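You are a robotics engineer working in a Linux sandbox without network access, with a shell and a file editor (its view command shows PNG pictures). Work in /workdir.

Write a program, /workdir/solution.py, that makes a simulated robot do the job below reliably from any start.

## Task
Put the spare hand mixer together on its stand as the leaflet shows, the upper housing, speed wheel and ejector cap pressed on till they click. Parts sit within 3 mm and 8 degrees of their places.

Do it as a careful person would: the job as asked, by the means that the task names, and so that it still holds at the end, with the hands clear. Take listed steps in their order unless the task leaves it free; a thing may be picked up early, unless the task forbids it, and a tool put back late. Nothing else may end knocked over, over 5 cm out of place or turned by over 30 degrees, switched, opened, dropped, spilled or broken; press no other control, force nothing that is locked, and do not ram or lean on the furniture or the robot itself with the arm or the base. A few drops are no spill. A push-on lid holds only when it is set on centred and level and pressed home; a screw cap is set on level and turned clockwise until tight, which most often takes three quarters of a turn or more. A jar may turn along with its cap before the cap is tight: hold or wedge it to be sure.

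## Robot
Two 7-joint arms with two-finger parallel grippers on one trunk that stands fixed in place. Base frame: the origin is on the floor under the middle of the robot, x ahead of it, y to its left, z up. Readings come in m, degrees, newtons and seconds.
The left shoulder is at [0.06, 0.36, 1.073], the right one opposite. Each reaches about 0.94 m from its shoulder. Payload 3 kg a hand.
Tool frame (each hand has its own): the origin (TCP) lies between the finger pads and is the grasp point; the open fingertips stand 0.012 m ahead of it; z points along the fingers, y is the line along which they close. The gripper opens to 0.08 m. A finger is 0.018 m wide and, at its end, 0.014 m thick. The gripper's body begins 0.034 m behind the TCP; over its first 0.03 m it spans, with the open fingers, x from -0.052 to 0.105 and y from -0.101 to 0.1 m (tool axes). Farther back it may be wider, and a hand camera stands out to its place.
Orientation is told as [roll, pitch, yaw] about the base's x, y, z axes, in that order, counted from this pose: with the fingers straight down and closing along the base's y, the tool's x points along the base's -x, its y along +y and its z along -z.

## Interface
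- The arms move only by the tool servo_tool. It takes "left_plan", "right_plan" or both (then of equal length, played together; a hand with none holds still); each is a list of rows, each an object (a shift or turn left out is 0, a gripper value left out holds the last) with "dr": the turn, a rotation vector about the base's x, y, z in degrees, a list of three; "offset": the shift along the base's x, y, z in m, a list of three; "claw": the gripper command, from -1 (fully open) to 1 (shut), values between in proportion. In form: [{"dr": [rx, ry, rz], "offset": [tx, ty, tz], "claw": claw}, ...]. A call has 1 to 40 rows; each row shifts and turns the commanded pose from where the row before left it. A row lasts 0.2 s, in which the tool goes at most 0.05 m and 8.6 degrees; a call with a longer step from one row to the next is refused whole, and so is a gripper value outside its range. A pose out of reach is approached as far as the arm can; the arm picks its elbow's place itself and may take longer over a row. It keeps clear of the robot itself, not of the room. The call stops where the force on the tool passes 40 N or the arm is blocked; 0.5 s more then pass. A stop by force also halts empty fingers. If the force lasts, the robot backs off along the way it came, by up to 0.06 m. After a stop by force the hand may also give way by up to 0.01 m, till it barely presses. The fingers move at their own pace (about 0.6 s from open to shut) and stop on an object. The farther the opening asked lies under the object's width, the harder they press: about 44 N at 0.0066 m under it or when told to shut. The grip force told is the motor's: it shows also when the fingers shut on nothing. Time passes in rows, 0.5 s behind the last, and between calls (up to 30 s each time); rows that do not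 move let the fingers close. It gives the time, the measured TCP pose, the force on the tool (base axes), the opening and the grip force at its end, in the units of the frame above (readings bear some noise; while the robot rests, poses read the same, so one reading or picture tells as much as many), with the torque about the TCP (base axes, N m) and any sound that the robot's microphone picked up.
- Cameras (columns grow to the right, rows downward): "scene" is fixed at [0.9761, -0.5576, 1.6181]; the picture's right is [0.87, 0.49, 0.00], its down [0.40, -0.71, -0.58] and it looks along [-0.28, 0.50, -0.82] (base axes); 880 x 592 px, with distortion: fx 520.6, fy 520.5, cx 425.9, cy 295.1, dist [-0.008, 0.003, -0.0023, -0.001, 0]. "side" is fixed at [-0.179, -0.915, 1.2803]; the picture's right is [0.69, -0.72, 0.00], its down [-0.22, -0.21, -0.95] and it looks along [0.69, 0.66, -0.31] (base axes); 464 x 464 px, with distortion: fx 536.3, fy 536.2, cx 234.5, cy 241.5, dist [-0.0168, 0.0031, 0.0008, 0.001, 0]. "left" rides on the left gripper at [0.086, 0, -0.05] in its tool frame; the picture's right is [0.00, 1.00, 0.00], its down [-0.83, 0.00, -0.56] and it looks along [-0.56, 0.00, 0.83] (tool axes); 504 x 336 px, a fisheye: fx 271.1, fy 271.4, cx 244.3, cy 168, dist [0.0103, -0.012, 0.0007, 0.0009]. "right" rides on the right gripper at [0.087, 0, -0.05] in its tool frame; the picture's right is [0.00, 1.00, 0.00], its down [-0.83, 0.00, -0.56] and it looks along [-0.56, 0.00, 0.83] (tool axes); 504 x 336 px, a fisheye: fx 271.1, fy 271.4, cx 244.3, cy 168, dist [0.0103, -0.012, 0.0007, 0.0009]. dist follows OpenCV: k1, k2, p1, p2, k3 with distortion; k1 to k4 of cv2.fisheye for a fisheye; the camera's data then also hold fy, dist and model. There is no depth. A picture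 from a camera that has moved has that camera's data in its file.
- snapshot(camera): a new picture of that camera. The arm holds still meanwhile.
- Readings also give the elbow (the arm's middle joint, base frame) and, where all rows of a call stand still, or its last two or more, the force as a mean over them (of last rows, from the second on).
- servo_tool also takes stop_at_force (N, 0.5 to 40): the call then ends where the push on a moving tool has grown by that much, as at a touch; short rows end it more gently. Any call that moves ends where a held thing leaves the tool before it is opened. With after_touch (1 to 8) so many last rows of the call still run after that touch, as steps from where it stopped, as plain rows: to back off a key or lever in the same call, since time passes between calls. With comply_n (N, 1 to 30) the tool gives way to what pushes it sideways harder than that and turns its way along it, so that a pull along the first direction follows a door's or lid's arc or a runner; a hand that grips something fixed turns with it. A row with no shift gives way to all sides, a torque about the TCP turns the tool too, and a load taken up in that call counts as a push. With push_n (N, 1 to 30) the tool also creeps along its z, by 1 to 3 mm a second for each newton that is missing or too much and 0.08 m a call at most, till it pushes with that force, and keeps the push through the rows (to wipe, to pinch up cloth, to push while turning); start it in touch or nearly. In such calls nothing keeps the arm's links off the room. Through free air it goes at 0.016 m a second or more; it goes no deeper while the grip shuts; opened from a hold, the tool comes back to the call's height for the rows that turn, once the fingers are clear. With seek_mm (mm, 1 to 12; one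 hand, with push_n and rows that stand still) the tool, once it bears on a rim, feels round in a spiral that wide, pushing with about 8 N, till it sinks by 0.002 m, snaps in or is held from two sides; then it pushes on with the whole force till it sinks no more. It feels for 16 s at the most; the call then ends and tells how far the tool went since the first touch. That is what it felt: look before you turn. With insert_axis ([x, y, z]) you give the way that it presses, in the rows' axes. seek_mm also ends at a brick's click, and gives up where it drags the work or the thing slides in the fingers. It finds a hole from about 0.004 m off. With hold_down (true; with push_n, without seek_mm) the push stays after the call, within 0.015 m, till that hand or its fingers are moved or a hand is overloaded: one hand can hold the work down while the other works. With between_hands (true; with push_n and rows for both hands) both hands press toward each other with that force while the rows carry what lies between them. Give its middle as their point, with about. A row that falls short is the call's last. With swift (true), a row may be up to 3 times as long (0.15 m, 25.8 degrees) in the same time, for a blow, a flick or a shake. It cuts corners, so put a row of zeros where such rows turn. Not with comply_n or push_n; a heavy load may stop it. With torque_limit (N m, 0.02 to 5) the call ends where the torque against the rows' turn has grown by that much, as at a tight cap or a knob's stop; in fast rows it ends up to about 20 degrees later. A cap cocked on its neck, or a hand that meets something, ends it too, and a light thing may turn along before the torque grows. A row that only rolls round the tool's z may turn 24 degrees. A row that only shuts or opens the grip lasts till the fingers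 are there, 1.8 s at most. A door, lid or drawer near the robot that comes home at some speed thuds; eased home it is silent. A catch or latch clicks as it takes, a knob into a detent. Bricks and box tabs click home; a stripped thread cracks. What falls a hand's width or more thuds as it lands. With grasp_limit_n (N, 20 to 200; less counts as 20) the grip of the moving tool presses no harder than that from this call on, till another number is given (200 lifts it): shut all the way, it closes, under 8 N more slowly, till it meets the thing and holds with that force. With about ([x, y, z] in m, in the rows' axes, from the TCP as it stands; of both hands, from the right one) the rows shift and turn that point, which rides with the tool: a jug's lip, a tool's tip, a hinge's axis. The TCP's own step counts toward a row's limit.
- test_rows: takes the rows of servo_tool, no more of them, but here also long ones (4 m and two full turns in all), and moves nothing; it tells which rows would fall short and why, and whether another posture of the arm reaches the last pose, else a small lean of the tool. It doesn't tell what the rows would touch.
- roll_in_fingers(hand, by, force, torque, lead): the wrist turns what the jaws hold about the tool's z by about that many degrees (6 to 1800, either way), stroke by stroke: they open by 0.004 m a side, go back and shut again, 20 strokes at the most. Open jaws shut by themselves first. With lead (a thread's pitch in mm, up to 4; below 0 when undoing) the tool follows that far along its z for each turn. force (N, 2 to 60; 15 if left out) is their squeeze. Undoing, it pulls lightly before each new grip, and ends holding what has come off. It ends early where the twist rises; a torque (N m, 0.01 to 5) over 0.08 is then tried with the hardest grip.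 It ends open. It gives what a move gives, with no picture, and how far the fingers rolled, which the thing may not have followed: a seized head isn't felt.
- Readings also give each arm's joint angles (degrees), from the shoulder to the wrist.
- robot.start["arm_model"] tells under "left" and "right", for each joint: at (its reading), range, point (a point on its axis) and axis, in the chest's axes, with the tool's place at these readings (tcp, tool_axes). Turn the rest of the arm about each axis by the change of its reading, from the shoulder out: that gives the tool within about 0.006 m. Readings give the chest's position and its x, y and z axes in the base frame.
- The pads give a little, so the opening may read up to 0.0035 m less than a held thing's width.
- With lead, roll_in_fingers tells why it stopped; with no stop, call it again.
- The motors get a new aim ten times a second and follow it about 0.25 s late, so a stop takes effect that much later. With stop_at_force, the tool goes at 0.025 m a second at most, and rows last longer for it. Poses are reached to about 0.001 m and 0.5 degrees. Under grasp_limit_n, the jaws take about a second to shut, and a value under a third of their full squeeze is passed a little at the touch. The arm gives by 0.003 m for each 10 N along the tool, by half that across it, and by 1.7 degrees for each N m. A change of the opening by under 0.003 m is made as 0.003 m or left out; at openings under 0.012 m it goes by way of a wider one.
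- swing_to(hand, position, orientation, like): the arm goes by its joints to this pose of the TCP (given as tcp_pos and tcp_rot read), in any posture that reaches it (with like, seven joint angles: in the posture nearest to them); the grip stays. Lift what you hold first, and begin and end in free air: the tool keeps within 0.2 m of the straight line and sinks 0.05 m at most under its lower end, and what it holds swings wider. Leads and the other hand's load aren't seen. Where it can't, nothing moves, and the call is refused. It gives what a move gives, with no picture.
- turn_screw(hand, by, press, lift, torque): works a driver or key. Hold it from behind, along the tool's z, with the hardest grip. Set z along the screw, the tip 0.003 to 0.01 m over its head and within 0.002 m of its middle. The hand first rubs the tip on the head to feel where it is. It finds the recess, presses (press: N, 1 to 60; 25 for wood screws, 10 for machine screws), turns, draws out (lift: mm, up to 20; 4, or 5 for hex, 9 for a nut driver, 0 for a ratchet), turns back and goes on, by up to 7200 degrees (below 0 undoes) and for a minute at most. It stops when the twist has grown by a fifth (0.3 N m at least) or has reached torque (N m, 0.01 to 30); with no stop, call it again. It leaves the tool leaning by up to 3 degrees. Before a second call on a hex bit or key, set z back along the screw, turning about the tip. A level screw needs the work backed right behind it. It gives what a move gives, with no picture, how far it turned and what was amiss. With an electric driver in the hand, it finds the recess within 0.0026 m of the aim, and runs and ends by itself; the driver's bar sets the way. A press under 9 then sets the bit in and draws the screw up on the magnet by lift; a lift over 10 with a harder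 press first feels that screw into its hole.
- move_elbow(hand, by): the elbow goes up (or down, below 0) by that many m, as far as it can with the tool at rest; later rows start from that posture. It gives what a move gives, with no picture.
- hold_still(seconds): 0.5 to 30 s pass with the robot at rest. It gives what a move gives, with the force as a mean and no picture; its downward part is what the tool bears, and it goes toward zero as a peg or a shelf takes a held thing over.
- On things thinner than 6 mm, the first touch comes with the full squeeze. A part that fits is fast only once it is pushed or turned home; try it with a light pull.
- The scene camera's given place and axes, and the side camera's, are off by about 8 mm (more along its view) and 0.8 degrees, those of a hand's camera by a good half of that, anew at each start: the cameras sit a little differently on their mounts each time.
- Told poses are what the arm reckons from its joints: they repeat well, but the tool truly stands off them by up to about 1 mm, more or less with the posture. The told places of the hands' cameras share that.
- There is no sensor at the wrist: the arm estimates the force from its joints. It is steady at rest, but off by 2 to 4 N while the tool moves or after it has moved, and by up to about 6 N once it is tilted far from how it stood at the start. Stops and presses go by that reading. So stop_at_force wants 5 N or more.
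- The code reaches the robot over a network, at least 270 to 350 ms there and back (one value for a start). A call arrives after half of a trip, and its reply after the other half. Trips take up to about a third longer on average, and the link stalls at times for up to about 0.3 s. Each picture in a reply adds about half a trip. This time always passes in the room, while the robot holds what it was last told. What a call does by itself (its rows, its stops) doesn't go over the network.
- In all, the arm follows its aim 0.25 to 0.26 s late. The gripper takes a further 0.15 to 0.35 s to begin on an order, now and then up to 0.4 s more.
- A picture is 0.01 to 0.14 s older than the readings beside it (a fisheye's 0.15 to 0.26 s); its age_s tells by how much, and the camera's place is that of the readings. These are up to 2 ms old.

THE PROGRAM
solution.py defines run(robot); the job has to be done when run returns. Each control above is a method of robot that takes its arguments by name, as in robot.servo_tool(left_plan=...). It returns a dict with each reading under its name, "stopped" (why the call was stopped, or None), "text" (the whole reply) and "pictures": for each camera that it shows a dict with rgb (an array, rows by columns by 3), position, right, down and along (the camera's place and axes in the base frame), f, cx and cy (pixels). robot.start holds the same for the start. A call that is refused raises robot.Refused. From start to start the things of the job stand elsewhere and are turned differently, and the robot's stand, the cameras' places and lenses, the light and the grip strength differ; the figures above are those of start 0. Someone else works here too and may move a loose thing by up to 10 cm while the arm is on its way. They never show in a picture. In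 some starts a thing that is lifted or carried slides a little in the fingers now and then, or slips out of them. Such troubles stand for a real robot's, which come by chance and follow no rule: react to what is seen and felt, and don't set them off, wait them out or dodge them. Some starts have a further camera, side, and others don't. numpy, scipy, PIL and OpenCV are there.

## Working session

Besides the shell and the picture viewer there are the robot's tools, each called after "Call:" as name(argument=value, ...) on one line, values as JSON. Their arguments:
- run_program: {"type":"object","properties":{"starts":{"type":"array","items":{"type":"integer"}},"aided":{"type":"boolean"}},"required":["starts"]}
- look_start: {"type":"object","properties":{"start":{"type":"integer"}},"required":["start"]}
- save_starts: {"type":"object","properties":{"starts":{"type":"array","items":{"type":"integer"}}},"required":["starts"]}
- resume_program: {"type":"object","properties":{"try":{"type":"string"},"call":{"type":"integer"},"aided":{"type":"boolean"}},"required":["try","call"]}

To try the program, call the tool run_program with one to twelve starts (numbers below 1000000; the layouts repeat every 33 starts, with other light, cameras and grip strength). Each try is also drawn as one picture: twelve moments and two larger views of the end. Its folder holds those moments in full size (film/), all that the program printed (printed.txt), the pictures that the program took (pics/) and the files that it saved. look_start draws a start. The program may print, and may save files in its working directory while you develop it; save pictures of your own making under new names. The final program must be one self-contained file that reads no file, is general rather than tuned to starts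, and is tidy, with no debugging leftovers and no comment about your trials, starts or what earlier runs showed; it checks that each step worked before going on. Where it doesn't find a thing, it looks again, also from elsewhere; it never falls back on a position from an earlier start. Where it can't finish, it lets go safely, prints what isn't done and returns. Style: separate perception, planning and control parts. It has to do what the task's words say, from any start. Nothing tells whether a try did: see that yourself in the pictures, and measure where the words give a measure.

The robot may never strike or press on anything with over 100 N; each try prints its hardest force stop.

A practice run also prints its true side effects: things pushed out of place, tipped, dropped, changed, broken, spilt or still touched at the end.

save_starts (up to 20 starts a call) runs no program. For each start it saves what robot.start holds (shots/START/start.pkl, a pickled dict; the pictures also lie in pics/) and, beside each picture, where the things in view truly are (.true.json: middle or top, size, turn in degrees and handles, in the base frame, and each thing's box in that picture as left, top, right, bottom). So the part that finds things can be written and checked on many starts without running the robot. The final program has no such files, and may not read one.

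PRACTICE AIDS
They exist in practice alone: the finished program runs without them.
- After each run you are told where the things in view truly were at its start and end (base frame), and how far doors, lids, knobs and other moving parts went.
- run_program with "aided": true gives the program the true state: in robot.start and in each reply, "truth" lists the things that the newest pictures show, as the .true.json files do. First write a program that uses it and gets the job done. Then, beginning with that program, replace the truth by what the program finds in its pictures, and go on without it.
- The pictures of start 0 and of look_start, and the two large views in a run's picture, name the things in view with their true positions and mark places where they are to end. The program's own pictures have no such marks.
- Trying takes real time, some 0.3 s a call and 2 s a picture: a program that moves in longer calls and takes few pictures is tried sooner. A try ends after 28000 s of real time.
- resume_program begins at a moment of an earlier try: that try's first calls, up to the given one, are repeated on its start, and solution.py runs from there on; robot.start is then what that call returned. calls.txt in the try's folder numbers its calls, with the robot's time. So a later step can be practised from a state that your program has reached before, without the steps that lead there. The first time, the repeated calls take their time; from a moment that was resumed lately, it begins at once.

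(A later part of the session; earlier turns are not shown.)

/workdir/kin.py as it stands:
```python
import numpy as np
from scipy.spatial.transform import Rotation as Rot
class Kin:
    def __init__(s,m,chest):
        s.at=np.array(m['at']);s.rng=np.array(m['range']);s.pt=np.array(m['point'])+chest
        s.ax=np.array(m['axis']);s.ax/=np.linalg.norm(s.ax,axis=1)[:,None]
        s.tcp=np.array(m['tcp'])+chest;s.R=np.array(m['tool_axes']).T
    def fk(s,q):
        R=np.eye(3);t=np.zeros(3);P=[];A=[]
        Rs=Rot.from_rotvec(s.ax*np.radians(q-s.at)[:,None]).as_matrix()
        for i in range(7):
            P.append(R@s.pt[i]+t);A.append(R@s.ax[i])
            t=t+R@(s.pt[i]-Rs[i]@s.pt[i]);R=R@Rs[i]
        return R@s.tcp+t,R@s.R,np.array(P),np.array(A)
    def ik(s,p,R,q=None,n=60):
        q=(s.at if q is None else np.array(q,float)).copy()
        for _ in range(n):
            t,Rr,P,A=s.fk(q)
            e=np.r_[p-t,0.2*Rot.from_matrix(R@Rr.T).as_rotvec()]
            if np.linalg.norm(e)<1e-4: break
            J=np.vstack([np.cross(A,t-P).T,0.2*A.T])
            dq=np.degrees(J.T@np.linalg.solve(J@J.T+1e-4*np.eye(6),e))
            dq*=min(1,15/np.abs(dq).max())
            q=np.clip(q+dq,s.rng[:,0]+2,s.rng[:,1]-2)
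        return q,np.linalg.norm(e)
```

```bash
cd /workdir; ls; ls src exp runs shots | head -100; wc -l src/*.py dev.py tools_v.py kin.py exp/*.py; cat src/a_geometry.py src/b_mesh.py
```

```text
__pycache__
dev.py
exp
kin.py
m9.pkl
mount15l.pkl
mount15r.pkl
mounts.pkl
old
pics
r1.py
runs
shots
solution.py
src
start0
tools_v.py
view
xlib.py
exp:
base.py
t1.py
t2.py
t3.py
t4.py

runs:
003_start4
004_start0
005_start4
006_start15
007_start22
008_start0
009_start0
010_start0
011_start0

shots:
0
1
10
11
12
13
14
15
16
17
18
19
2
20
21
22
23
24
25
26
27
28
29
3
30
31
32
4
5
6
7
8
9

src:
a_geometry.py
b_mesh.py
c_shapes.py
d_view.py
e_fit.py
f_find.py
   83 src/a_geometry.py
  143 src/b_mesh.py
  171 src/c_shapes.py
  171 src/d_view.py
  128 src/e_fit.py
   76 src/f_find.py
   52 dev.py
   26 tools_v.py
   25 kin.py
   46 exp/base.py
   23 exp/t1.py
   33 exp/t2.py
   23 exp/t3.py
   26 exp/t4.py
 1026 total
"""Assembles the spare hand mixer on its stand, in the order of the leaflet.

Lengths are in mm and angles in degrees; poses are 4 x 4 matrices in the robot's base frame.
The file has five parts: geometry, part models, perception, planning and control.
"""
from functools import cached_property

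import cv2
import numpy as np
from numpy.lib.stride_tricks import sliding_window_view
from scipy import ndimage
from scipy.spatial.transform import Rotation

# ======================================================================================
# Geometry
# ======================================================================================

UP = np.array([0.0, 0.0, 1.0])


def shift(x=0.0, y=0.0, z=0.0):
    pose = np.eye(4)
    pose[:3, 3] = x, y, z
    return pose


def turn(x=0.0, y=0.0, z=0.0):
    """The pose of a rotation vector."""
    pose = np.eye(4)
    pose[:3, :3] = Rotation.from_rotvec([x, y, z], degrees=True).as_matrix()
    return pose


def inverse(pose):
    result = np.eye(4)
    result[:3, :3] = pose[:3, :3].T
    result[:3, 3] = -pose[:3, :3].T @ pose[:3, 3]
    return result


def apply(pose, points):
    return np.asarray(points, float) @ pose[:3, :3].T + pose[:3, 3]


def unit(vectors):
    vectors = np.asarray(vectors, float)
    return vectors / np.maximum(np.linalg.norm(vectors, axis=-1, keepdims=True), 1e-12)


def wrap(angle, period=360.0):
    return (angle + period / 2) % period - period / 2


def rotation_vector(matrix):
    return Rotation.from_matrix(matrix[:3, :3]).as_rotvec(degrees=True)


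def heading(pose):
    return np.degrees(np.arctan2(pose[1, 0], pose[0, 0]))


def angle_between(a, b):
    return np.degrees(np.arccos(np.clip(unit(a) @ unit(b), -1, 1)))


def lean(pose):
    return angle_between(pose[:3, 2], UP)


def distance(a, b):
    return np.linalg.norm(a[:3, 3] - b[:3, 3])


def nudged(pose, step):
    """The pose shifted by step[:3] and turned about its origin by step[3:], in the parent's axes."""
    result = turn(*step[3:]) @ pose
    result[:3, 3] = pose[:3, 3] + step[:3]
    return result


def difference(pose, reference):
    """The step that nudges the reference onto the pose."""
    return np.r_[pose[:3, 3] - reference[:3, 3], rotation_vector(pose[:3, :3] @ reference[:3, :3].T)]


# ======================================================================================
# Part models
# ======================================================================================


def circle(radius, z, count=20):
    angle = np.arange(count) * 2 * np.pi / count
    return np.c_[radius * np.cos(angle), radius * np.sin(angle), np.full(count, z)]


def rectangle(length, width, z, corner=0.0):
    a, b = length / 2, width / 2
    if corner == 0:
        return np.array([[a, b, z], [-a, b, z], [-a, -b, z], [a, -b, z]], float)
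    points = []
    for quarter, (sx, sy) in enumerate([(1, 1), (-1, 1), (-1, -1), (1, -1)]):
        for angle in np.radians(90 * quarter + np.array([0, 45, 90])):
            points.append([sx * (a - corner) + corner * np.cos(angle),
                           sy * (b - corner) + corner * np.sin(angle), z])
    return np.array(points)


def oval(a, b, z, power=4.0, count=48):
    """A superellipse with half axes a and b."""
    angle = np.arange(count) * 2 * np.pi / count
    c, s = np.cos(angle), np.sin(angle)
    radius = (np.abs(c) ** power + np.abs(s) ** power) ** (-1 / power)
    return np.c_[a * radius * c, b * radius * s, np.full(count, z)]


class Shape:
    """A surface of quadrilaterals, with points along the edges that a camera may see."""

    SHARP = np.cos(np.radians(50))

    def __init__(self, spacing=1.5):
        self.spacing = spacing
        self.quads = np.zeros((0, 4, 3))
        self.samples = np.zeros((0, 14))    # point, tangent, both faces' normals, crease and rim weight
        self.solids = []                    # the corners of each piece

    def loft(self, rings, at=np.eye(4), caps=(True, True), crease=1.0, rim=1.0):
        """Adds the skin over anticlockwise rings, listed up the outside and down the inside."""
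        rings = apply(at, np.array(rings))
        after = np.roll(rings, -1, axis=1)
        quads = np.stack([rings[:-1], after[:-1], after[1:], rings[1:]], axis=2)
        normals = unit(np.cross(quads[:, :, 2] - quads[:, :, 0], quads[:, :, 3] - quads[:, :, 1]))
        axis = np.tile(at[:3, 2], (1, rings.shape[1], 1))
        below = np.concatenate([-axis if caps[0] else normals[:1], normals])
        above = np.concatenate([normals, axis if caps[1] else normals[-1:]])
        self.add_edges(rings, after, below, above, crease, rim)
        self.add_edges(rings[:-1], rings[1:], np.roll(normals, 1, axis=1), normals, crease, rim)
        faces = [self.quads, quads.reshape(-1, 4, 3)]
        for ring, capped in zip((rings[0][::-1], rings[-1]), caps):
            if capped:
                faces.append(np.array([ring[[i, i + 1, -i - 2, -i - 1]] for i in range(len(ring) // 2 - 1)]))
        self.quads = np.concatenate(faces)
        self.solids.append(rings.reshape(-1, 3))
        return self

    def lathe(self, profile, at=np.eye(4), count=20, **options):
        return self.loft([circle(radius, z, count) for radius, z in profile], at, **options)

    def box(self, length, width, low, high, at=np.eye(4), fillet=0.0, **options):
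        if fillet == 0:
            return self.loft([rectangle(length, width, z) for z in (low, high)], at, **options)
        steps = [(1.0, 0.0), (0.293, 0.293), (0.0, 1.0)]
        levels = [(inset, low + rise * fillet) for inset, rise in steps]
        levels += [(inset, high - rise * fillet) for inset, rise in steps[::-1]]
        return self.loft([rectangle(length - 2 * fillet * inset, width - 2 * fillet * inset, z,
                                    fillet * (1.01 - inset)) for inset, z in levels], at, **options)

    def outline(self, ring, at=np.eye(4), weight=1.0):
        """Adds a closed line that is drawn on a face whose normal is the z axis of at."""
        ring = apply(at, ring)
        normal = np.tile(at[:3, 2], (len(ring), 1))
        self.add_edges(ring, np.roll(ring, -1, axis=0), normal, normal, weight, 0.0, drawn=True)
        return self

    def line(self, start, end, normal, weight=1.0):
        """Adds a straight line that is drawn on a face with this normal."""
        start, end, normal = (np.array(v, float) for v in (start, end, normal))
        self.add_edges(start, end, normal, normal, weight, 0.0, drawn=True)
        return self

    def add_edges(self, starts, ends, left, right, crease, rim, drawn=False):
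        starts, ends, left, right = (v.reshape(-1, 3) for v in (starts, ends, left, right))
        sharp = drawn | (np.sum(left * right, axis=1) < self.SHARP)
        counts = np.maximum(1, np.round(np.linalg.norm(ends - starts, axis=1) / self.spacing)).astype(int)
        edge = np.repeat(np.arange(len(counts)), counts)
        along = (np.arange(len(edge)) - np.repeat(np.cumsum(counts) - counts, counts) + 0.5) / counts[edge]
        span = (ends - starts)[edge]
        share = np.minimum(1, np.linalg.norm(span, axis=1) / counts[edge] / self.spacing)
        self.samples = np.concatenate([self.samples, np.c_[
            starts[edge] + along[:, None] * span, unit(span), left[edge], right[edge],
            crease * sharp[edge] * share, rim * share]])

    @cached_property
    def cloud(self):
        """Points along all edges, about 2 mm apart."""
        points = np.concatenate([self.samples[:, :3], *self.solids])
        return points[np.unique(np.round(points / 2), axis=0, return_index=True)[1]]

    @cached_property
    def bounds(self):
        return np.array([self.cloud.min(axis=0), self.cloud.max(axis=0)])

    @cached_property
    def middle(self):
        return self.bounds.mean(axis=0)

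    @cached_property
    def radius(self):
        return np.linalg.norm(self.cloud - self.middle, axis=1).max()

    def edges_seen_from(self, eye):
        """Points, tangents, weights and outward directions (zero at creases) of edges that face the eye."""
        point, tangent, left, right = (self.samples[:, i:i + 3] for i in (0, 3, 6, 9))
        a, b = (np.sum(normal * (eye - point), axis=1) > 0 for normal in (left, right))
        weight = np.where(a != b, self.samples[:, 13], self.samples[:, 12] * a)
        keep = weight > 0
        return point[keep], tangent[keep], weight[keep], ((left + right) * (a != b)[:, None])[keep]

    def hides(self, eye, points, slack=0.6):
        """Tells for each point whether this shape lies between it and the eye."""
        reach = np.linalg.norm(points - eye, axis=1)
        rays = ((points - eye) / reach[:, None]).astype(np.float32)
        if not np.any(np.linalg.norm(np.cross(rays, self.middle - eye), axis=1) < self.radius):
            return np.zeros(len(points), bool)
        quads = self.quads - eye
        normal = np.cross(quads[:, 2] - quads[:, 0], quads[:, 3] - quads[:, 1])
        height = np.sum(normal * quads.mean(axis=1), axis=1)
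        quads, normal, height = quads[height < 0], normal[height < 0], height[height < 0]
        sides = np.cross(quads, np.roll(quads, -1, axis=1)).astype(np.float32)
        inside = rays @ sides[:, 0].T <= 0
        for side in (1, 2, 3):
            inside &= rays @ sides[:, side].T <= 0
        ray, face = np.nonzero(inside)
        slope = np.sum(rays[ray] * normal[face], axis=1)
        hit = (slope < 0) & (height[face] > slope * (reach[ray] - slack))
        return np.bincount(ray[hit], minlength=len(points)) > 0
```

```bash
cd /workdir; cat src/c_shapes.py
```

```text
# Each shape stands on its origin. The mixer's front, where the beaters go in, is toward -x.

def stand_shape():
    shape = Shape(2.5).box(256, 112, 1, 20, fillet=2.5, crease=0)
    shape.loft([oval(95, 44, 20), oval(97, 46, 28), oval(95, 44, 28), oval(93, 42, 20)],
               shift(-16), caps=(False, False))
    for y in (-28, 28):
        at = shift(102, y)
        shape.lathe([(9, 20), (9, 45.6), (5.4, 45.6), (3.5, 43.6), (3.5, 20)], at, caps=(False, False))
        shape.outline(circle(3.5, 43.6), at).outline(circle(9, 20), at)
    return shape


def board_shape():
    shape = Shape(2.5).box(220, 130, 0, 7.5, fillet=1, crease=0)
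    for x in (-70, 10):
        shape.lathe([(7, 7.5), (7, 33.3)], shift(x, 35.5)).outline(circle(7, 7.5), shift(x, 35.5))
    for x in (-25, 35):
        shape.lathe([(7, 7.5), (7, 18)], shift(x, -40), crease=0, rim=0)
    return shape


def lower_housing_shape():
    wall = [(89.5, 38.5, 0), (92.3, 41.2, 3), (92.3, 41.2, 27.6), (88.6, 37.7, 27.9), (88.6, 37.7, 31.5),
            (87.9, 36.5, 33.8), (86, 34.9, 33.8), (86, 34.9, 26), (89, 38, 24), (89, 38, 4)]
    shape = Shape(2.0).loft([oval(*level) for level in wall], caps=(True, False))
    for y in (-17.5, 17.5):
        shape.lathe([(7.9, 4), (7.9, 16.8), (4.3, 16.8), (4.3, 4)], shift(-50, y), caps=(False, False))
    for x, y, length, width, top in ((0, 0, 33.4, 51.4, 14.7), (74, 0, 19.2, 33.4, 15.6),
                                     (33.5, -19.5, 19.4, 21.4, 14.7), (33.5, 19.5, 19.4, 21.4, 14.7)):
        flaps = [(4, 4), (0, top), (3.4, top), (6.4, 4)]
        shape.loft([rectangle(length - less, width - less, z) for less, z in flaps], shift(x, y),
                   caps=(False, False), crease=0.5, rim=0.5)
    return shape


def upper_housing_shape():
    dome = [(0, 0, 0), (0.3, 0.4, 20), (2.6, 3.2, 34), (10.3, 9.5, 44), (22, 17, 48.5)]
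    shape = Shape(2.0).loft([oval(92.2 - a, 41.2 - b, z, 4.15) for a, b, z in dome])

    def side(inset, y):
        bend = [[52 + (19 - inset) * np.cos(a), 74.4 + (19 - inset) * np.sin(a), y]
                for a in np.radians([0, 22, 45, 68, 90])]
        front, top, under = inset - 70, 93.4 - inset, 71 + inset
        return np.array([[71 - inset, under, y], *bend, [front + 3.6, top, y], [front, top - 3.6, y],
                         [front, under + 1, y], [front + 1, under, y]])

    shape.loft([side(3.6, -12.9), side(0, -9.3), side(0, 9.3), side(3.6, 12.9)], turn(x=90), crease=0)
    for start, end in ((-70, -43.5), (49, 71)):
        shape.loft([rectangle(end - start, 25.8, z, 6) for z in (45.5, 74)], shift((start + end) / 2), crease=0)
    for x, radius, top in ((-56, 3.9, 102.7), (-20, 2.85, 101.8)):
        shape.lathe([(radius, 93.4), (radius, top - 1), (radius - 1, top)], shift(x), crease=3, rim=3)
        shape.outline(circle(radius, 93.4), shift(x), weight=3)
    return shape


def motor_shape():
    shape, axis = Shape(1.5).box(26, 44, 0, 36, fillet=2.5, crease=0), shift(z=18) @ turn(y=90)
    for x in (-18.1, 18.1):
        shape.box(9.7, 32.2, 13.3, 32.7, shift(x), fillet=3.8, crease=0)
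    for radius, start, end in ((2.4, -66.3, -23), (6.8, 25, 39.7), (2.2, 39.7, 58), (16.2, 58, 59.6)):
        shape.lathe([(radius, start), (radius, end)], axis)
    for angle in range(0, 180, 30):
        shape.box(32.4, 1, 48, 58, axis @ turn(z=angle), crease=0, rim=0)
    return shape


def wheel_shape():
    return Shape(1.0).lathe([(4, 0), (4, 12), (14.4, 12), (14.4, 19.6), (6.5, 19.6), (6.5, 31), (4, 31),
                             (4, 41.8), (2.2, 43.6)], count=24)


def brush_shape():
    shape = Shape(1.0).box(12, 14, 0, 36, fillet=1, crease=0)
    for side in (-90, 90):
        shape.outline(rectangle(6.2, 8.4, 7), shift(z=17.7) @ turn(x=side))
    return shape


def switch_shape():
    return Shape(1.0).box(12, 26, 0, 33.6, crease=0.3).box(6, 7.8, 33.6, 38.8).outline(rectangle(6, 7.8, 33.6))


def yoke_shape():
    shape = Shape(1.0).box(18, 56, 0, 8.3).lathe([(3.45, 8), (3.45, 22.2), (1.7, 24)])
    return shape.outline(circle(4.8, 8.3), shift(y=-17.5)).outline(circle(4.8, 8.3), shift(y=17.5))


def spring_shape():
    return Shape(0.7).lathe([(6.3, 0), (6.5, 0.8), (6.5, 15), (6.3, 15.8)], crease=0)


def cap_shape():
    return Shape(0.8).lathe([(8.9, 0), (8.9, 14.3), (7.8, 15.3), (5.75, 16.5), (2.9, 17.6)], crease=0)


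def speed_wheel_shape():
    return Shape(0.8).lathe([(10.6, 0), (10.6, 12), (9, 13.5)], crease=0)


def beater_shape():
    shape = Shape(1.5).lathe([(3, 0), (3, 74)], count=12, crease=2, rim=2)
    loop = np.array([[21.3 * np.sin(a), 0, 106 - 34.3 * np.cos(a)] for a in np.radians(np.arange(0, 361, 30))])
    for quarter in (turn(), turn(z=90)):
        for start, end in zip(loop, loop[1:]):
            run = end - start
            at = quarter @ shift(*start) @ turn(y=np.degrees(np.arctan2(run[0], run[2])))
            shape.lathe([(1.5, 0), (1.5, np.linalg.norm(run))], at, count=6, caps=(False, False), crease=0, rim=0.5)
    return shape


def finger_shape():
    """A finger in the tool frame, with its pad's face at y = 0; only the pad's outline is looked for."""
    shape = Shape(0.7).loft([rectangle(16, 14, z) for z in (-5.4, 9.45)], shift(y=7), crease=0, rim=0)
    shape.loft([rectangle(21, 14, -34) + [0, 20, 0], rectangle(18, 7, -5.7) + [0, 11.5, 0]], crease=0, rim=0)
    for x in (-8.6, 8.6):
        face = [np.sign(x), 0, 0]
        shape.line([x, 1.2, 9.75], [x, 8.5, 9.75], face).line([x, 9.35, -4.7], [x, 9.3, 8.75], face)
        shape.line([-x, 1, -5.7], [-x, 7.05, -5.7], face).line([0.85 * x, 8.1, -5.7], [-0.85 * x, 8.05, -5.7], face)
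    return shape


def leaflet_shape():
    return Shape(5.0).loft([rectangle(420, 193, 0), rectangle(420, 3, 265)])


# Colours are ranges of log(red / green), log(blue / green) and log(brightness), less those of the table top.
GREEN = ((-0.90, -0.25), (-0.10, 0.20), (-2.5, 0.4))
LIGHT_BLUE = ((-0.50, -0.25), (0.30, 0.48), (-0.7, 0.3))
DARK_BLUE = ((-0.90, -0.20), (0.47, 1.00), (-2.0, 0.1))
RED = ((0.38, 1.40), (-0.20, 0.25), (-2.0, 0.3))
COPPER = ((0.29, 0.90), (-1.80, -0.20), (-1.8, 0.5))
BRASS = ((0.09, 0.34), (-1.80, -0.30), (-1.8, 0.6))
YELLOW = ((-0.10, 0.12), (-1.00, -0.20), (-1.5, 0.5))
GREY = ((-0.22, -0.01), (0.07, 0.33), (-1.6, -0.15))
BLACK = ((-0.15, 0.12), (-0.08, 0.28), (-2.8, -0.75))
WHITE = ((-0.14, -0.02), (0.05, 0.23), (-0.4, 0.9))
STEEL = ((-0.27, -0.02), (0.04, 0.31), (-1.8, 0.9))


class Kind:
    """A kind of thing and how to know it. Its first colour is the one that it is searched by."""

    def __init__(self, name, shape, colours, period=360):
        self.name, self.shape, self.colours = name, shape, colours
        self.period = period    # the turn about z after which it looks the same; 0 if it is round


LEAFLET = Kind("leaflet", leaflet_shape(), [WHITE], 180)
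BOARD = Kind("drying board", board_shape(), [LIGHT_BLUE])
STAND = Kind("stand", stand_shape(), [GREY, BLACK])
LOWER = Kind("lower housing", lower_housing_shape(), [GREEN])
MOTOR = Kind("motor", motor_shape(), [COPPER, GREY, WHITE, BLACK])
WHEEL = Kind("worm wheel", wheel_shape(), [YELLOW], 0)
BRUSH = Kind("brush holder", brush_shape(), [BRASS], 180)
SWITCH = Kind("speed switch", switch_shape(), [BLACK, RED], 180)
YOKE = Kind("ejector yoke", yoke_shape(), [DARK_BLUE], 180)
SPRING = Kind("ejector spring", spring_shape(), [STEEL], 0)
UPPER = Kind("upper housing", upper_housing_shape(), [WHITE, GREY])
CAP = Kind("ejector cap", cap_shape(), [RED], 0)
DIAL = Kind("speed wheel", speed_wheel_shape(), [GREY, BLACK], 0)
BEATER = Kind("beater", beater_shape(), [STEEL], 90)
FINGER = Kind("finger", finger_shape(), [BLACK])

TABLE_HEIGHT = 740.0                            # a first guess, which the survey corrects
WORK_AREA = np.array([[545, -680], [1010, 480]])

# How far a pose may be off: along and about x, y and z of its frame.
RESTING = (20, 20, 0.3, 0.2, 0.2, 20)
```

```bash
cd /workdir; cat src/d_view.py src/e_fit.py
```

```text
class Body:
    """A thing with a pose and a belief about it, in the base frame or on a carrier: a hand or another body."""

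    def __init__(self, kind, pose, carrier=None, spread=RESTING):
        self.kind, self.pose, self.carrier = kind, pose, carrier
        self.believe(spread)

    def believe(self, spread):
        self.prior, self.spread = self.pose, np.array(spread, float)
        return self

    def frame(self, tools=None):
        if isinstance(self.carrier, Body):
            return self.carrier.placed(tools)
        return np.eye(4) if self.carrier is None else tools[self.carrier]

    def placed(self, tools=None):
        return self.frame(tools) @ self.pose

    def centre(self, tools=None):
        return apply(self.placed(tools), self.kind.shape.middle)


# ======================================================================================
# Perception
# ======================================================================================

GAMMA = 1.6
MARGIN = 64     # the widest search in a picture, in pixels


def camera_pose(picture):
    pose = shift(*1000 * np.array(picture["position"]))
    pose[:3, :3] = Rotation.from_matrix(np.array([picture[k] for k in ("right", "down", "along")]).T).as_matrix()
    return pose


def sample(image, pixels):
    """The image's values at a two-dimensional array of pixels."""
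    pixels = pixels.astype(np.float32)
    return cv2.remap(image, pixels[..., 0], pixels[..., 1], cv2.INTER_LINEAR, borderMode=cv2.BORDER_REPLICATE)


class Camera(Body):
    """A camera's place on its hand or in the room, and the tint that the table top has in its pictures."""

    def __init__(self, picture, hand=None, tool=np.eye(4)):
        self.told = inverse(tool) @ camera_pose(picture)
        self.table_tint = None
        super().__init__(None, self.told, hand, (5, 5, 5, 0.5, 0.5, 0.5))


class View:
    """One picture, with its camera and the poses of both tools at the time."""

    def __init__(self, picture, camera, tools, opening=None):
        self.camera, self.tools = camera, dict(tools)
        self.size = np.array(picture["rgb"].shape[1::-1])
        self.focal = np.array([picture["f"], picture.get("fy", picture["f"])])
        self.centre = np.array([picture["cx"], picture["cy"]])
        self.fisheye = picture.get("model") == "fisheye"
        self.dist = np.array(picture.get("dist", [0.0] * 5), float)
        rgb = picture["rgb"].astype(np.float32)
        self.smooth = cv2.GaussianBlur(rgb, (0, 0), 0.7)
        self.light = cv2.GaussianBlur((rgb / 255) ** GAMMA, (0, 0), 0.7)
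        self.grain = max(0.8, float(np.percentile(np.linalg.norm(np.diff(self.smooth, axis=1), axis=2), 35)))
        self.fingers, self.masks = [], {}
        if camera.carrier:
            self.tools[camera.carrier] = camera_pose(picture) @ inverse(camera.told)
            self.fingers = [Body(FINGER, turn(z=a) @ shift(y=opening / 2), camera.carrier) for a in (0, 180)]

    @property
    def pose(self):
        return self.camera.placed(self.tools)

    @property
    def eye(self):
        return self.pose[:3, 3]

    def project(self, points):
        local = apply(inverse(self.pose), points)
        flat, depth, k = local[..., :2], local[..., 2:], self.dist
        if self.fisheye:
            radius = np.maximum(np.linalg.norm(flat, axis=-1, keepdims=True), 1e-9)
            angle = np.minimum(np.arctan2(radius, depth), 1.5)
            flat = flat / radius * angle * np.polyval([k[3], k[2], k[1], k[0], 1], angle ** 2)
        else:
            flat = np.clip(flat / np.maximum(depth, 1.0), -2, 2)
            square = np.sum(flat ** 2, axis=-1, keepdims=True)
            cross = 2 * flat[..., :1] * flat[..., 1:]
            flat = (flat * np.polyval([k[4], k[1], k[0], 1], square)
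                    + cross * k[[2, 3]] + (square + 2 * flat ** 2) * k[[3, 2]])
        return flat * self.focal + self.centre

    def rays(self, pixels):
        flat, k = (np.asarray(pixels, float) - self.centre) / self.focal, self.dist
        if self.fisheye:
            bent = np.maximum(np.linalg.norm(flat, axis=-1, keepdims=True), 1e-9)
            angle = bent
            for _ in range(3):
                angle = bent / np.polyval([k[3], k[2], k[1], k[0], 1], angle ** 2)
            local = np.concatenate([flat / bent * np.sin(angle), np.cos(angle)], axis=-1)
        else:
            flat = flat / np.polyval([k[4], k[1], k[0], 1], np.sum(flat ** 2, axis=-1, keepdims=True))
            local = unit(np.concatenate([flat, np.ones_like(flat[..., :1])], axis=-1))
        return local @ self.pose[:3, :3].T

    def on_level(self, pixels, z):
        """Where the rays through these pixels meet the height z."""
        rays = self.rays(pixels)
        return self.eye + rays * (z - self.eye[2]) / np.minimum(rays[..., 2:], -1e-3)

    def shows(self, pixels, border=3):
        inside = np.all((pixels >= border) & (pixels <= self.size - 1 - border), axis=-1)
        return inside & (np.linalg.norm((pixels - self.centre) / self.focal, axis=-1) < 1.0)

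    def scale(self, point):
        """Pixels for each mm at this point."""
        return self.focal[0] / np.linalg.norm(point - self.eye)

    def over_table(self, z):
        """The pixels whose rays meet the height z over the work area."""
        pixels = np.dstack(np.meshgrid(*map(np.arange, self.size)))
        points = self.on_level(pixels, z)[..., :2]
        return np.all((points > WORK_AREA[0]) & (points < WORK_AREA[1]), axis=2) & self.shows(pixels)

    def covered(self, bodies):
        """The pixels that these bodies take up."""
        mask = np.zeros(self.size[::-1], np.uint8)
        for body in bodies:
            pose = body.placed(self.tools)
            for solid in body.kind.shape.solids:
                cv2.fillConvexPoly(mask, cv2.convexHull(self.project(apply(pose, solid)).round().astype(np.int32)), 1)
        return mask

    @cached_property
    def ridges(self):
        """For each of eight directions, how surely each pixel lies on an edge across that direction."""
        dx, dy = (cv2.Sobel(self.smooth, cv2.CV_32F, *order) / (8 * self.grain) for order in ((1, 0), (0, 1)))
        xx, xy, yy = (np.sum(a * b, axis=2) for a, b in ((dx, dx), (dx, dy), (dy, dy)))
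        maps = []
        for angle in np.arange(8) * np.pi / 8:
            c, s = float(np.cos(angle)), float(np.sin(angle))
            square = np.maximum(c * c * xx + 2 * c * s * xy + s * s * yy, 0)
            crest = np.maximum(np.sqrt(square) - cv2.GaussianBlur(np.sqrt(square), (0, 0), 2.5), 0)
            value = crest ** 2 / (crest ** 2 + 2) * (square / (xx + yy + 1e-6)) ** 3
            maps.append(np.pad(cv2.GaussianBlur(value, (0, 0), 0.8), MARGIN))
        return np.array(maps)

    @cached_property
    def tints(self):
        """Each pixel's colour against that of the table top, which cancels the light and the camera's cast."""
        red, green, blue = np.moveaxis(np.log(self.smooth + 4), 2, 0)
        tints = np.dstack([red - green, blue - green, np.log(self.smooth.mean(axis=2) + 4)])
        if self.camera.table_tint is None:
            self.camera.table_tint = np.median(tints[self.over_table(TABLE_HEIGHT)], axis=0)
        table = self.camera.table_tint.copy()
        bare = np.all(np.abs(tints[..., :2] - table[:2]) < 0.03, axis=2)
        if bare.mean() > 0.03:
            table[2] = np.median(tints[bare, 2])
        return tints - table

    def coloured(self, colours):
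        """The pixels that have one of these colours."""
        key = tuple(colours)
        if key not in self.masks:
            ranges = [cv2.inRange(self.tints, *np.array(colour).T) for colour in colours]
            self.masks[key] = (np.max(ranges, axis=0) > 0).astype(np.float32)
        return self.masks[key]


class Edges:
    """The edges of a body that a view shows, and where the picture has them."""

    def __init__(self, view, body, others=()):
        self.view, self.body = view, body
        pose, shape = body.placed(view.tools), body.kind.shape
        points, tangents, weights, outward = shape.edges_seen_from(apply(inverse(pose), view.eye))
        keep = ~shape.hides(apply(inverse(pose), view.eye), points)
        whole = weights[keep].sum()
        keep &= view.shows(view.project(apply(pose, points)))
        for blocker in (*others, *view.fingers):
            if blocker is not body:
                back = inverse(blocker.placed(view.tools))
                keep[keep] = ~blocker.kind.shape.hides(apply(back, view.eye), apply(back @ pose, points[keep]))
        self.points, self.in_sight = points[keep], weights[keep].sum() / (whole + 1e-9)
        world = apply(pose, self.points)
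        self.pixels = view.project(world)
        run = view.project(world + 0.5 * tangents[keep] @ pose[:3, :3].T) - self.pixels
        self.weights = weights[keep] * np.minimum(1, np.linalg.norm(run, axis=1) * shape.spacing / 1.5)
        self.along = unit(run)
        self.across = self.along[:, ::-1] * [1, -1]
        out = view.project(world + 0.5 * outward[keep] @ pose[:3, :3].T) - self.pixels
        self.inward = -self.across * np.sign(np.sum(out * self.across, axis=1, keepdims=True))
        self.found, self.trust = np.zeros(len(world)), np.zeros(len(world))

    def mean(self, values):
        return np.tensordot(self.weights.astype(np.float32), values, 1) / (self.weights.sum() + 1e-3)

    def strengths(self, offsets):
        """How sharply the colour changes across each edge point, at these offsets in pixels."""
        ends = np.r_[offsets - 0.25, offsets[-1] + 0.25]
        line = self.pixels[:, None] + ends[None, :, None] * self.across[:, None]
        profile = sum(sample(self.view.light, line + k * self.along[:, None]) for k in (-1.2, 0, 1.2)) / 3
        gain = 255 / GAMMA * (profile.mean(axis=1, keepdims=True) + 0.005) ** (1 / GAMMA - 1)
        return np.linalg.norm(np.diff(profile, axis=1) * gain, axis=2) * 2 / self.view.grain

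    def match(self, reach):
        """Picks the likeliest picture edge within reach pixels of each point."""
        if len(self.points):
            offsets = np.arange(-np.ceil(reach) - 0.5, np.ceil(reach) + 0.75, 0.5)
            strength = self.strengths(offsets)
            before, middle, after = strength[:, :-2], strength[:, 1:-1], strength[:, 2:]
            crest = (middle >= before) & (middle > after)
            value = crest * middle ** 2 / (middle ** 2 + 25) * middle ** 0.25
            best = np.argmax(value * np.exp(-(offsets[1:-1] / reach) ** 2), axis=1)
            a, b, c, crest = (v[np.arange(len(best)), best] for v in (before, middle, after, crest))
            self.found = offsets[1:-1][best] + 0.25 * crest * (a - c) / np.minimum(a - 2 * b + c, -1e-6)
            self.trust = crest * b ** 2 / (b ** 2 + 25)
        return self

    def assume(self, pixel_shift):
        self.found, self.trust = self.across @ pixel_shift, np.ones(len(self.points))
        return self

    def scores(self, reach, by_colour=True):
        """The evidence for the edges, and for the body's colour inside them, under each shift of the picture."""
        def windows(image, pixels, *layer):
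            column, row = (np.round(pixels).astype(int) + MARGIN - reach).T
            return sliding_window_view(image, (2 * reach + 1,) * 2, axis=(-2, -1))[(*layer, row, column)]

        direction = np.round(np.arctan2(self.across[:, 1], self.across[:, 0]) / np.pi * 8).astype(int) % 8
        scores = self.mean(windows(self.view.ridges, self.pixels, direction))
        if by_colour:
            mask = np.pad(self.view.coloured(self.body.kind.colours), MARGIN)
            inside, outside = (self.mean(windows(mask, self.pixels + k * self.inward)) for k in (2, -2))
            scores = scores + 0.4 * inside - 0.2 * outside
        return scores

    def misses(self):
        """The distances in pixels to the matched edges, the points, and the distances' slopes by them."""
        world = apply(self.body.placed(self.view.tools), self.points)
        moved = self.view.project(world + np.r_[np.zeros((1, 3)), 0.1 * np.eye(3)][:, None])
        offset = np.sum((moved - self.pixels) * self.across, axis=2)
        return offset[0] - self.found, world, (offset[1:] - offset[0]).T / 0.1

    def support(self):
        """The share of the edges that the picture confirms."""
        self.match(2)
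        return float(self.mean(self.trust * np.exp(-(self.found / 1.2) ** 2)))

    def likeness(self):
        """From 0 to 1: how well the picture shows this body here, by its edges and its colours."""
        if self.weights.sum() < 5:
            return 0.0
        colours = self.body.kind.colours
        inside = sample(self.view.coloured(colours), (self.pixels + 2 * self.inward)[None])[0]
        return self.support() * (1.0 if STEEL in colours else min(1.0, float(self.mean(inside)) / 0.6))


def pose_slopes(slopes, points, body, tools):
    """The slopes of picture distances by a shift and a turn of the body in its frame."""
    origin, axes = body.placed(tools)[:3, 3], body.frame(tools)[:3, :3]
    return np.c_[slopes @ axes, np.radians(np.cross(points - origin, slopes)) @ axes]


def solve(matched, unknowns, tolerance=100.0):
    """Moves the unknown bodies and cameras so that the edges come to lie where they were found."""
    slot = {unknown: slice(6 * i, 6 * i + 6) for i, unknown in enumerate(unknowns)}
    firmness = np.concatenate([unknown.spread ** -2 for unknown in unknowns])
    for _ in range(3):
        normal = np.diag(firmness)
        pull = firmness * np.concatenate([difference(u.prior, u.pose) for u in unknowns])
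        for edges in matched:
            miss, world, slopes = edges.misses()
            jacobian = np.zeros((len(miss), len(pull)))
            for unknown, sign in ((edges.body, 1), (edges.view.camera, -1)):
                if unknown in slot:
                    jacobian[:, slot[unknown]] = sign * pose_slopes(slopes, world, unknown, edges.view.tools)
            weight = edges.weights * edges.trust / (1 + (miss / tolerance) ** 2) ** 2
            normal += jacobian.T @ (jacobian * weight[:, None])
            pull -= jacobian.T @ (weight * miss)
        step = np.linalg.solve(normal, pull)
        for unknown in unknowns:
            unknown.pose = nudged(unknown.pose, step[slot[unknown]])


def fit(sightings, unknowns, others=(), reaches=(4, 3, 2, 2)):
    """Matches and solves the (view, body) sightings in turn, each time within fewer pixels."""
    for reach in reaches:
        solve([Edges(view, body, others).match(reach) for view, body in sightings], unknowns, 0.35 * reach)


def peak(scores):
    """The shift at which a square of scores is highest, and that score."""
    row, column = np.unravel_index(np.argmax(scores), scores.shape)
    return np.array([column, row]) - len(scores) // 2, scores[row, column]
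```

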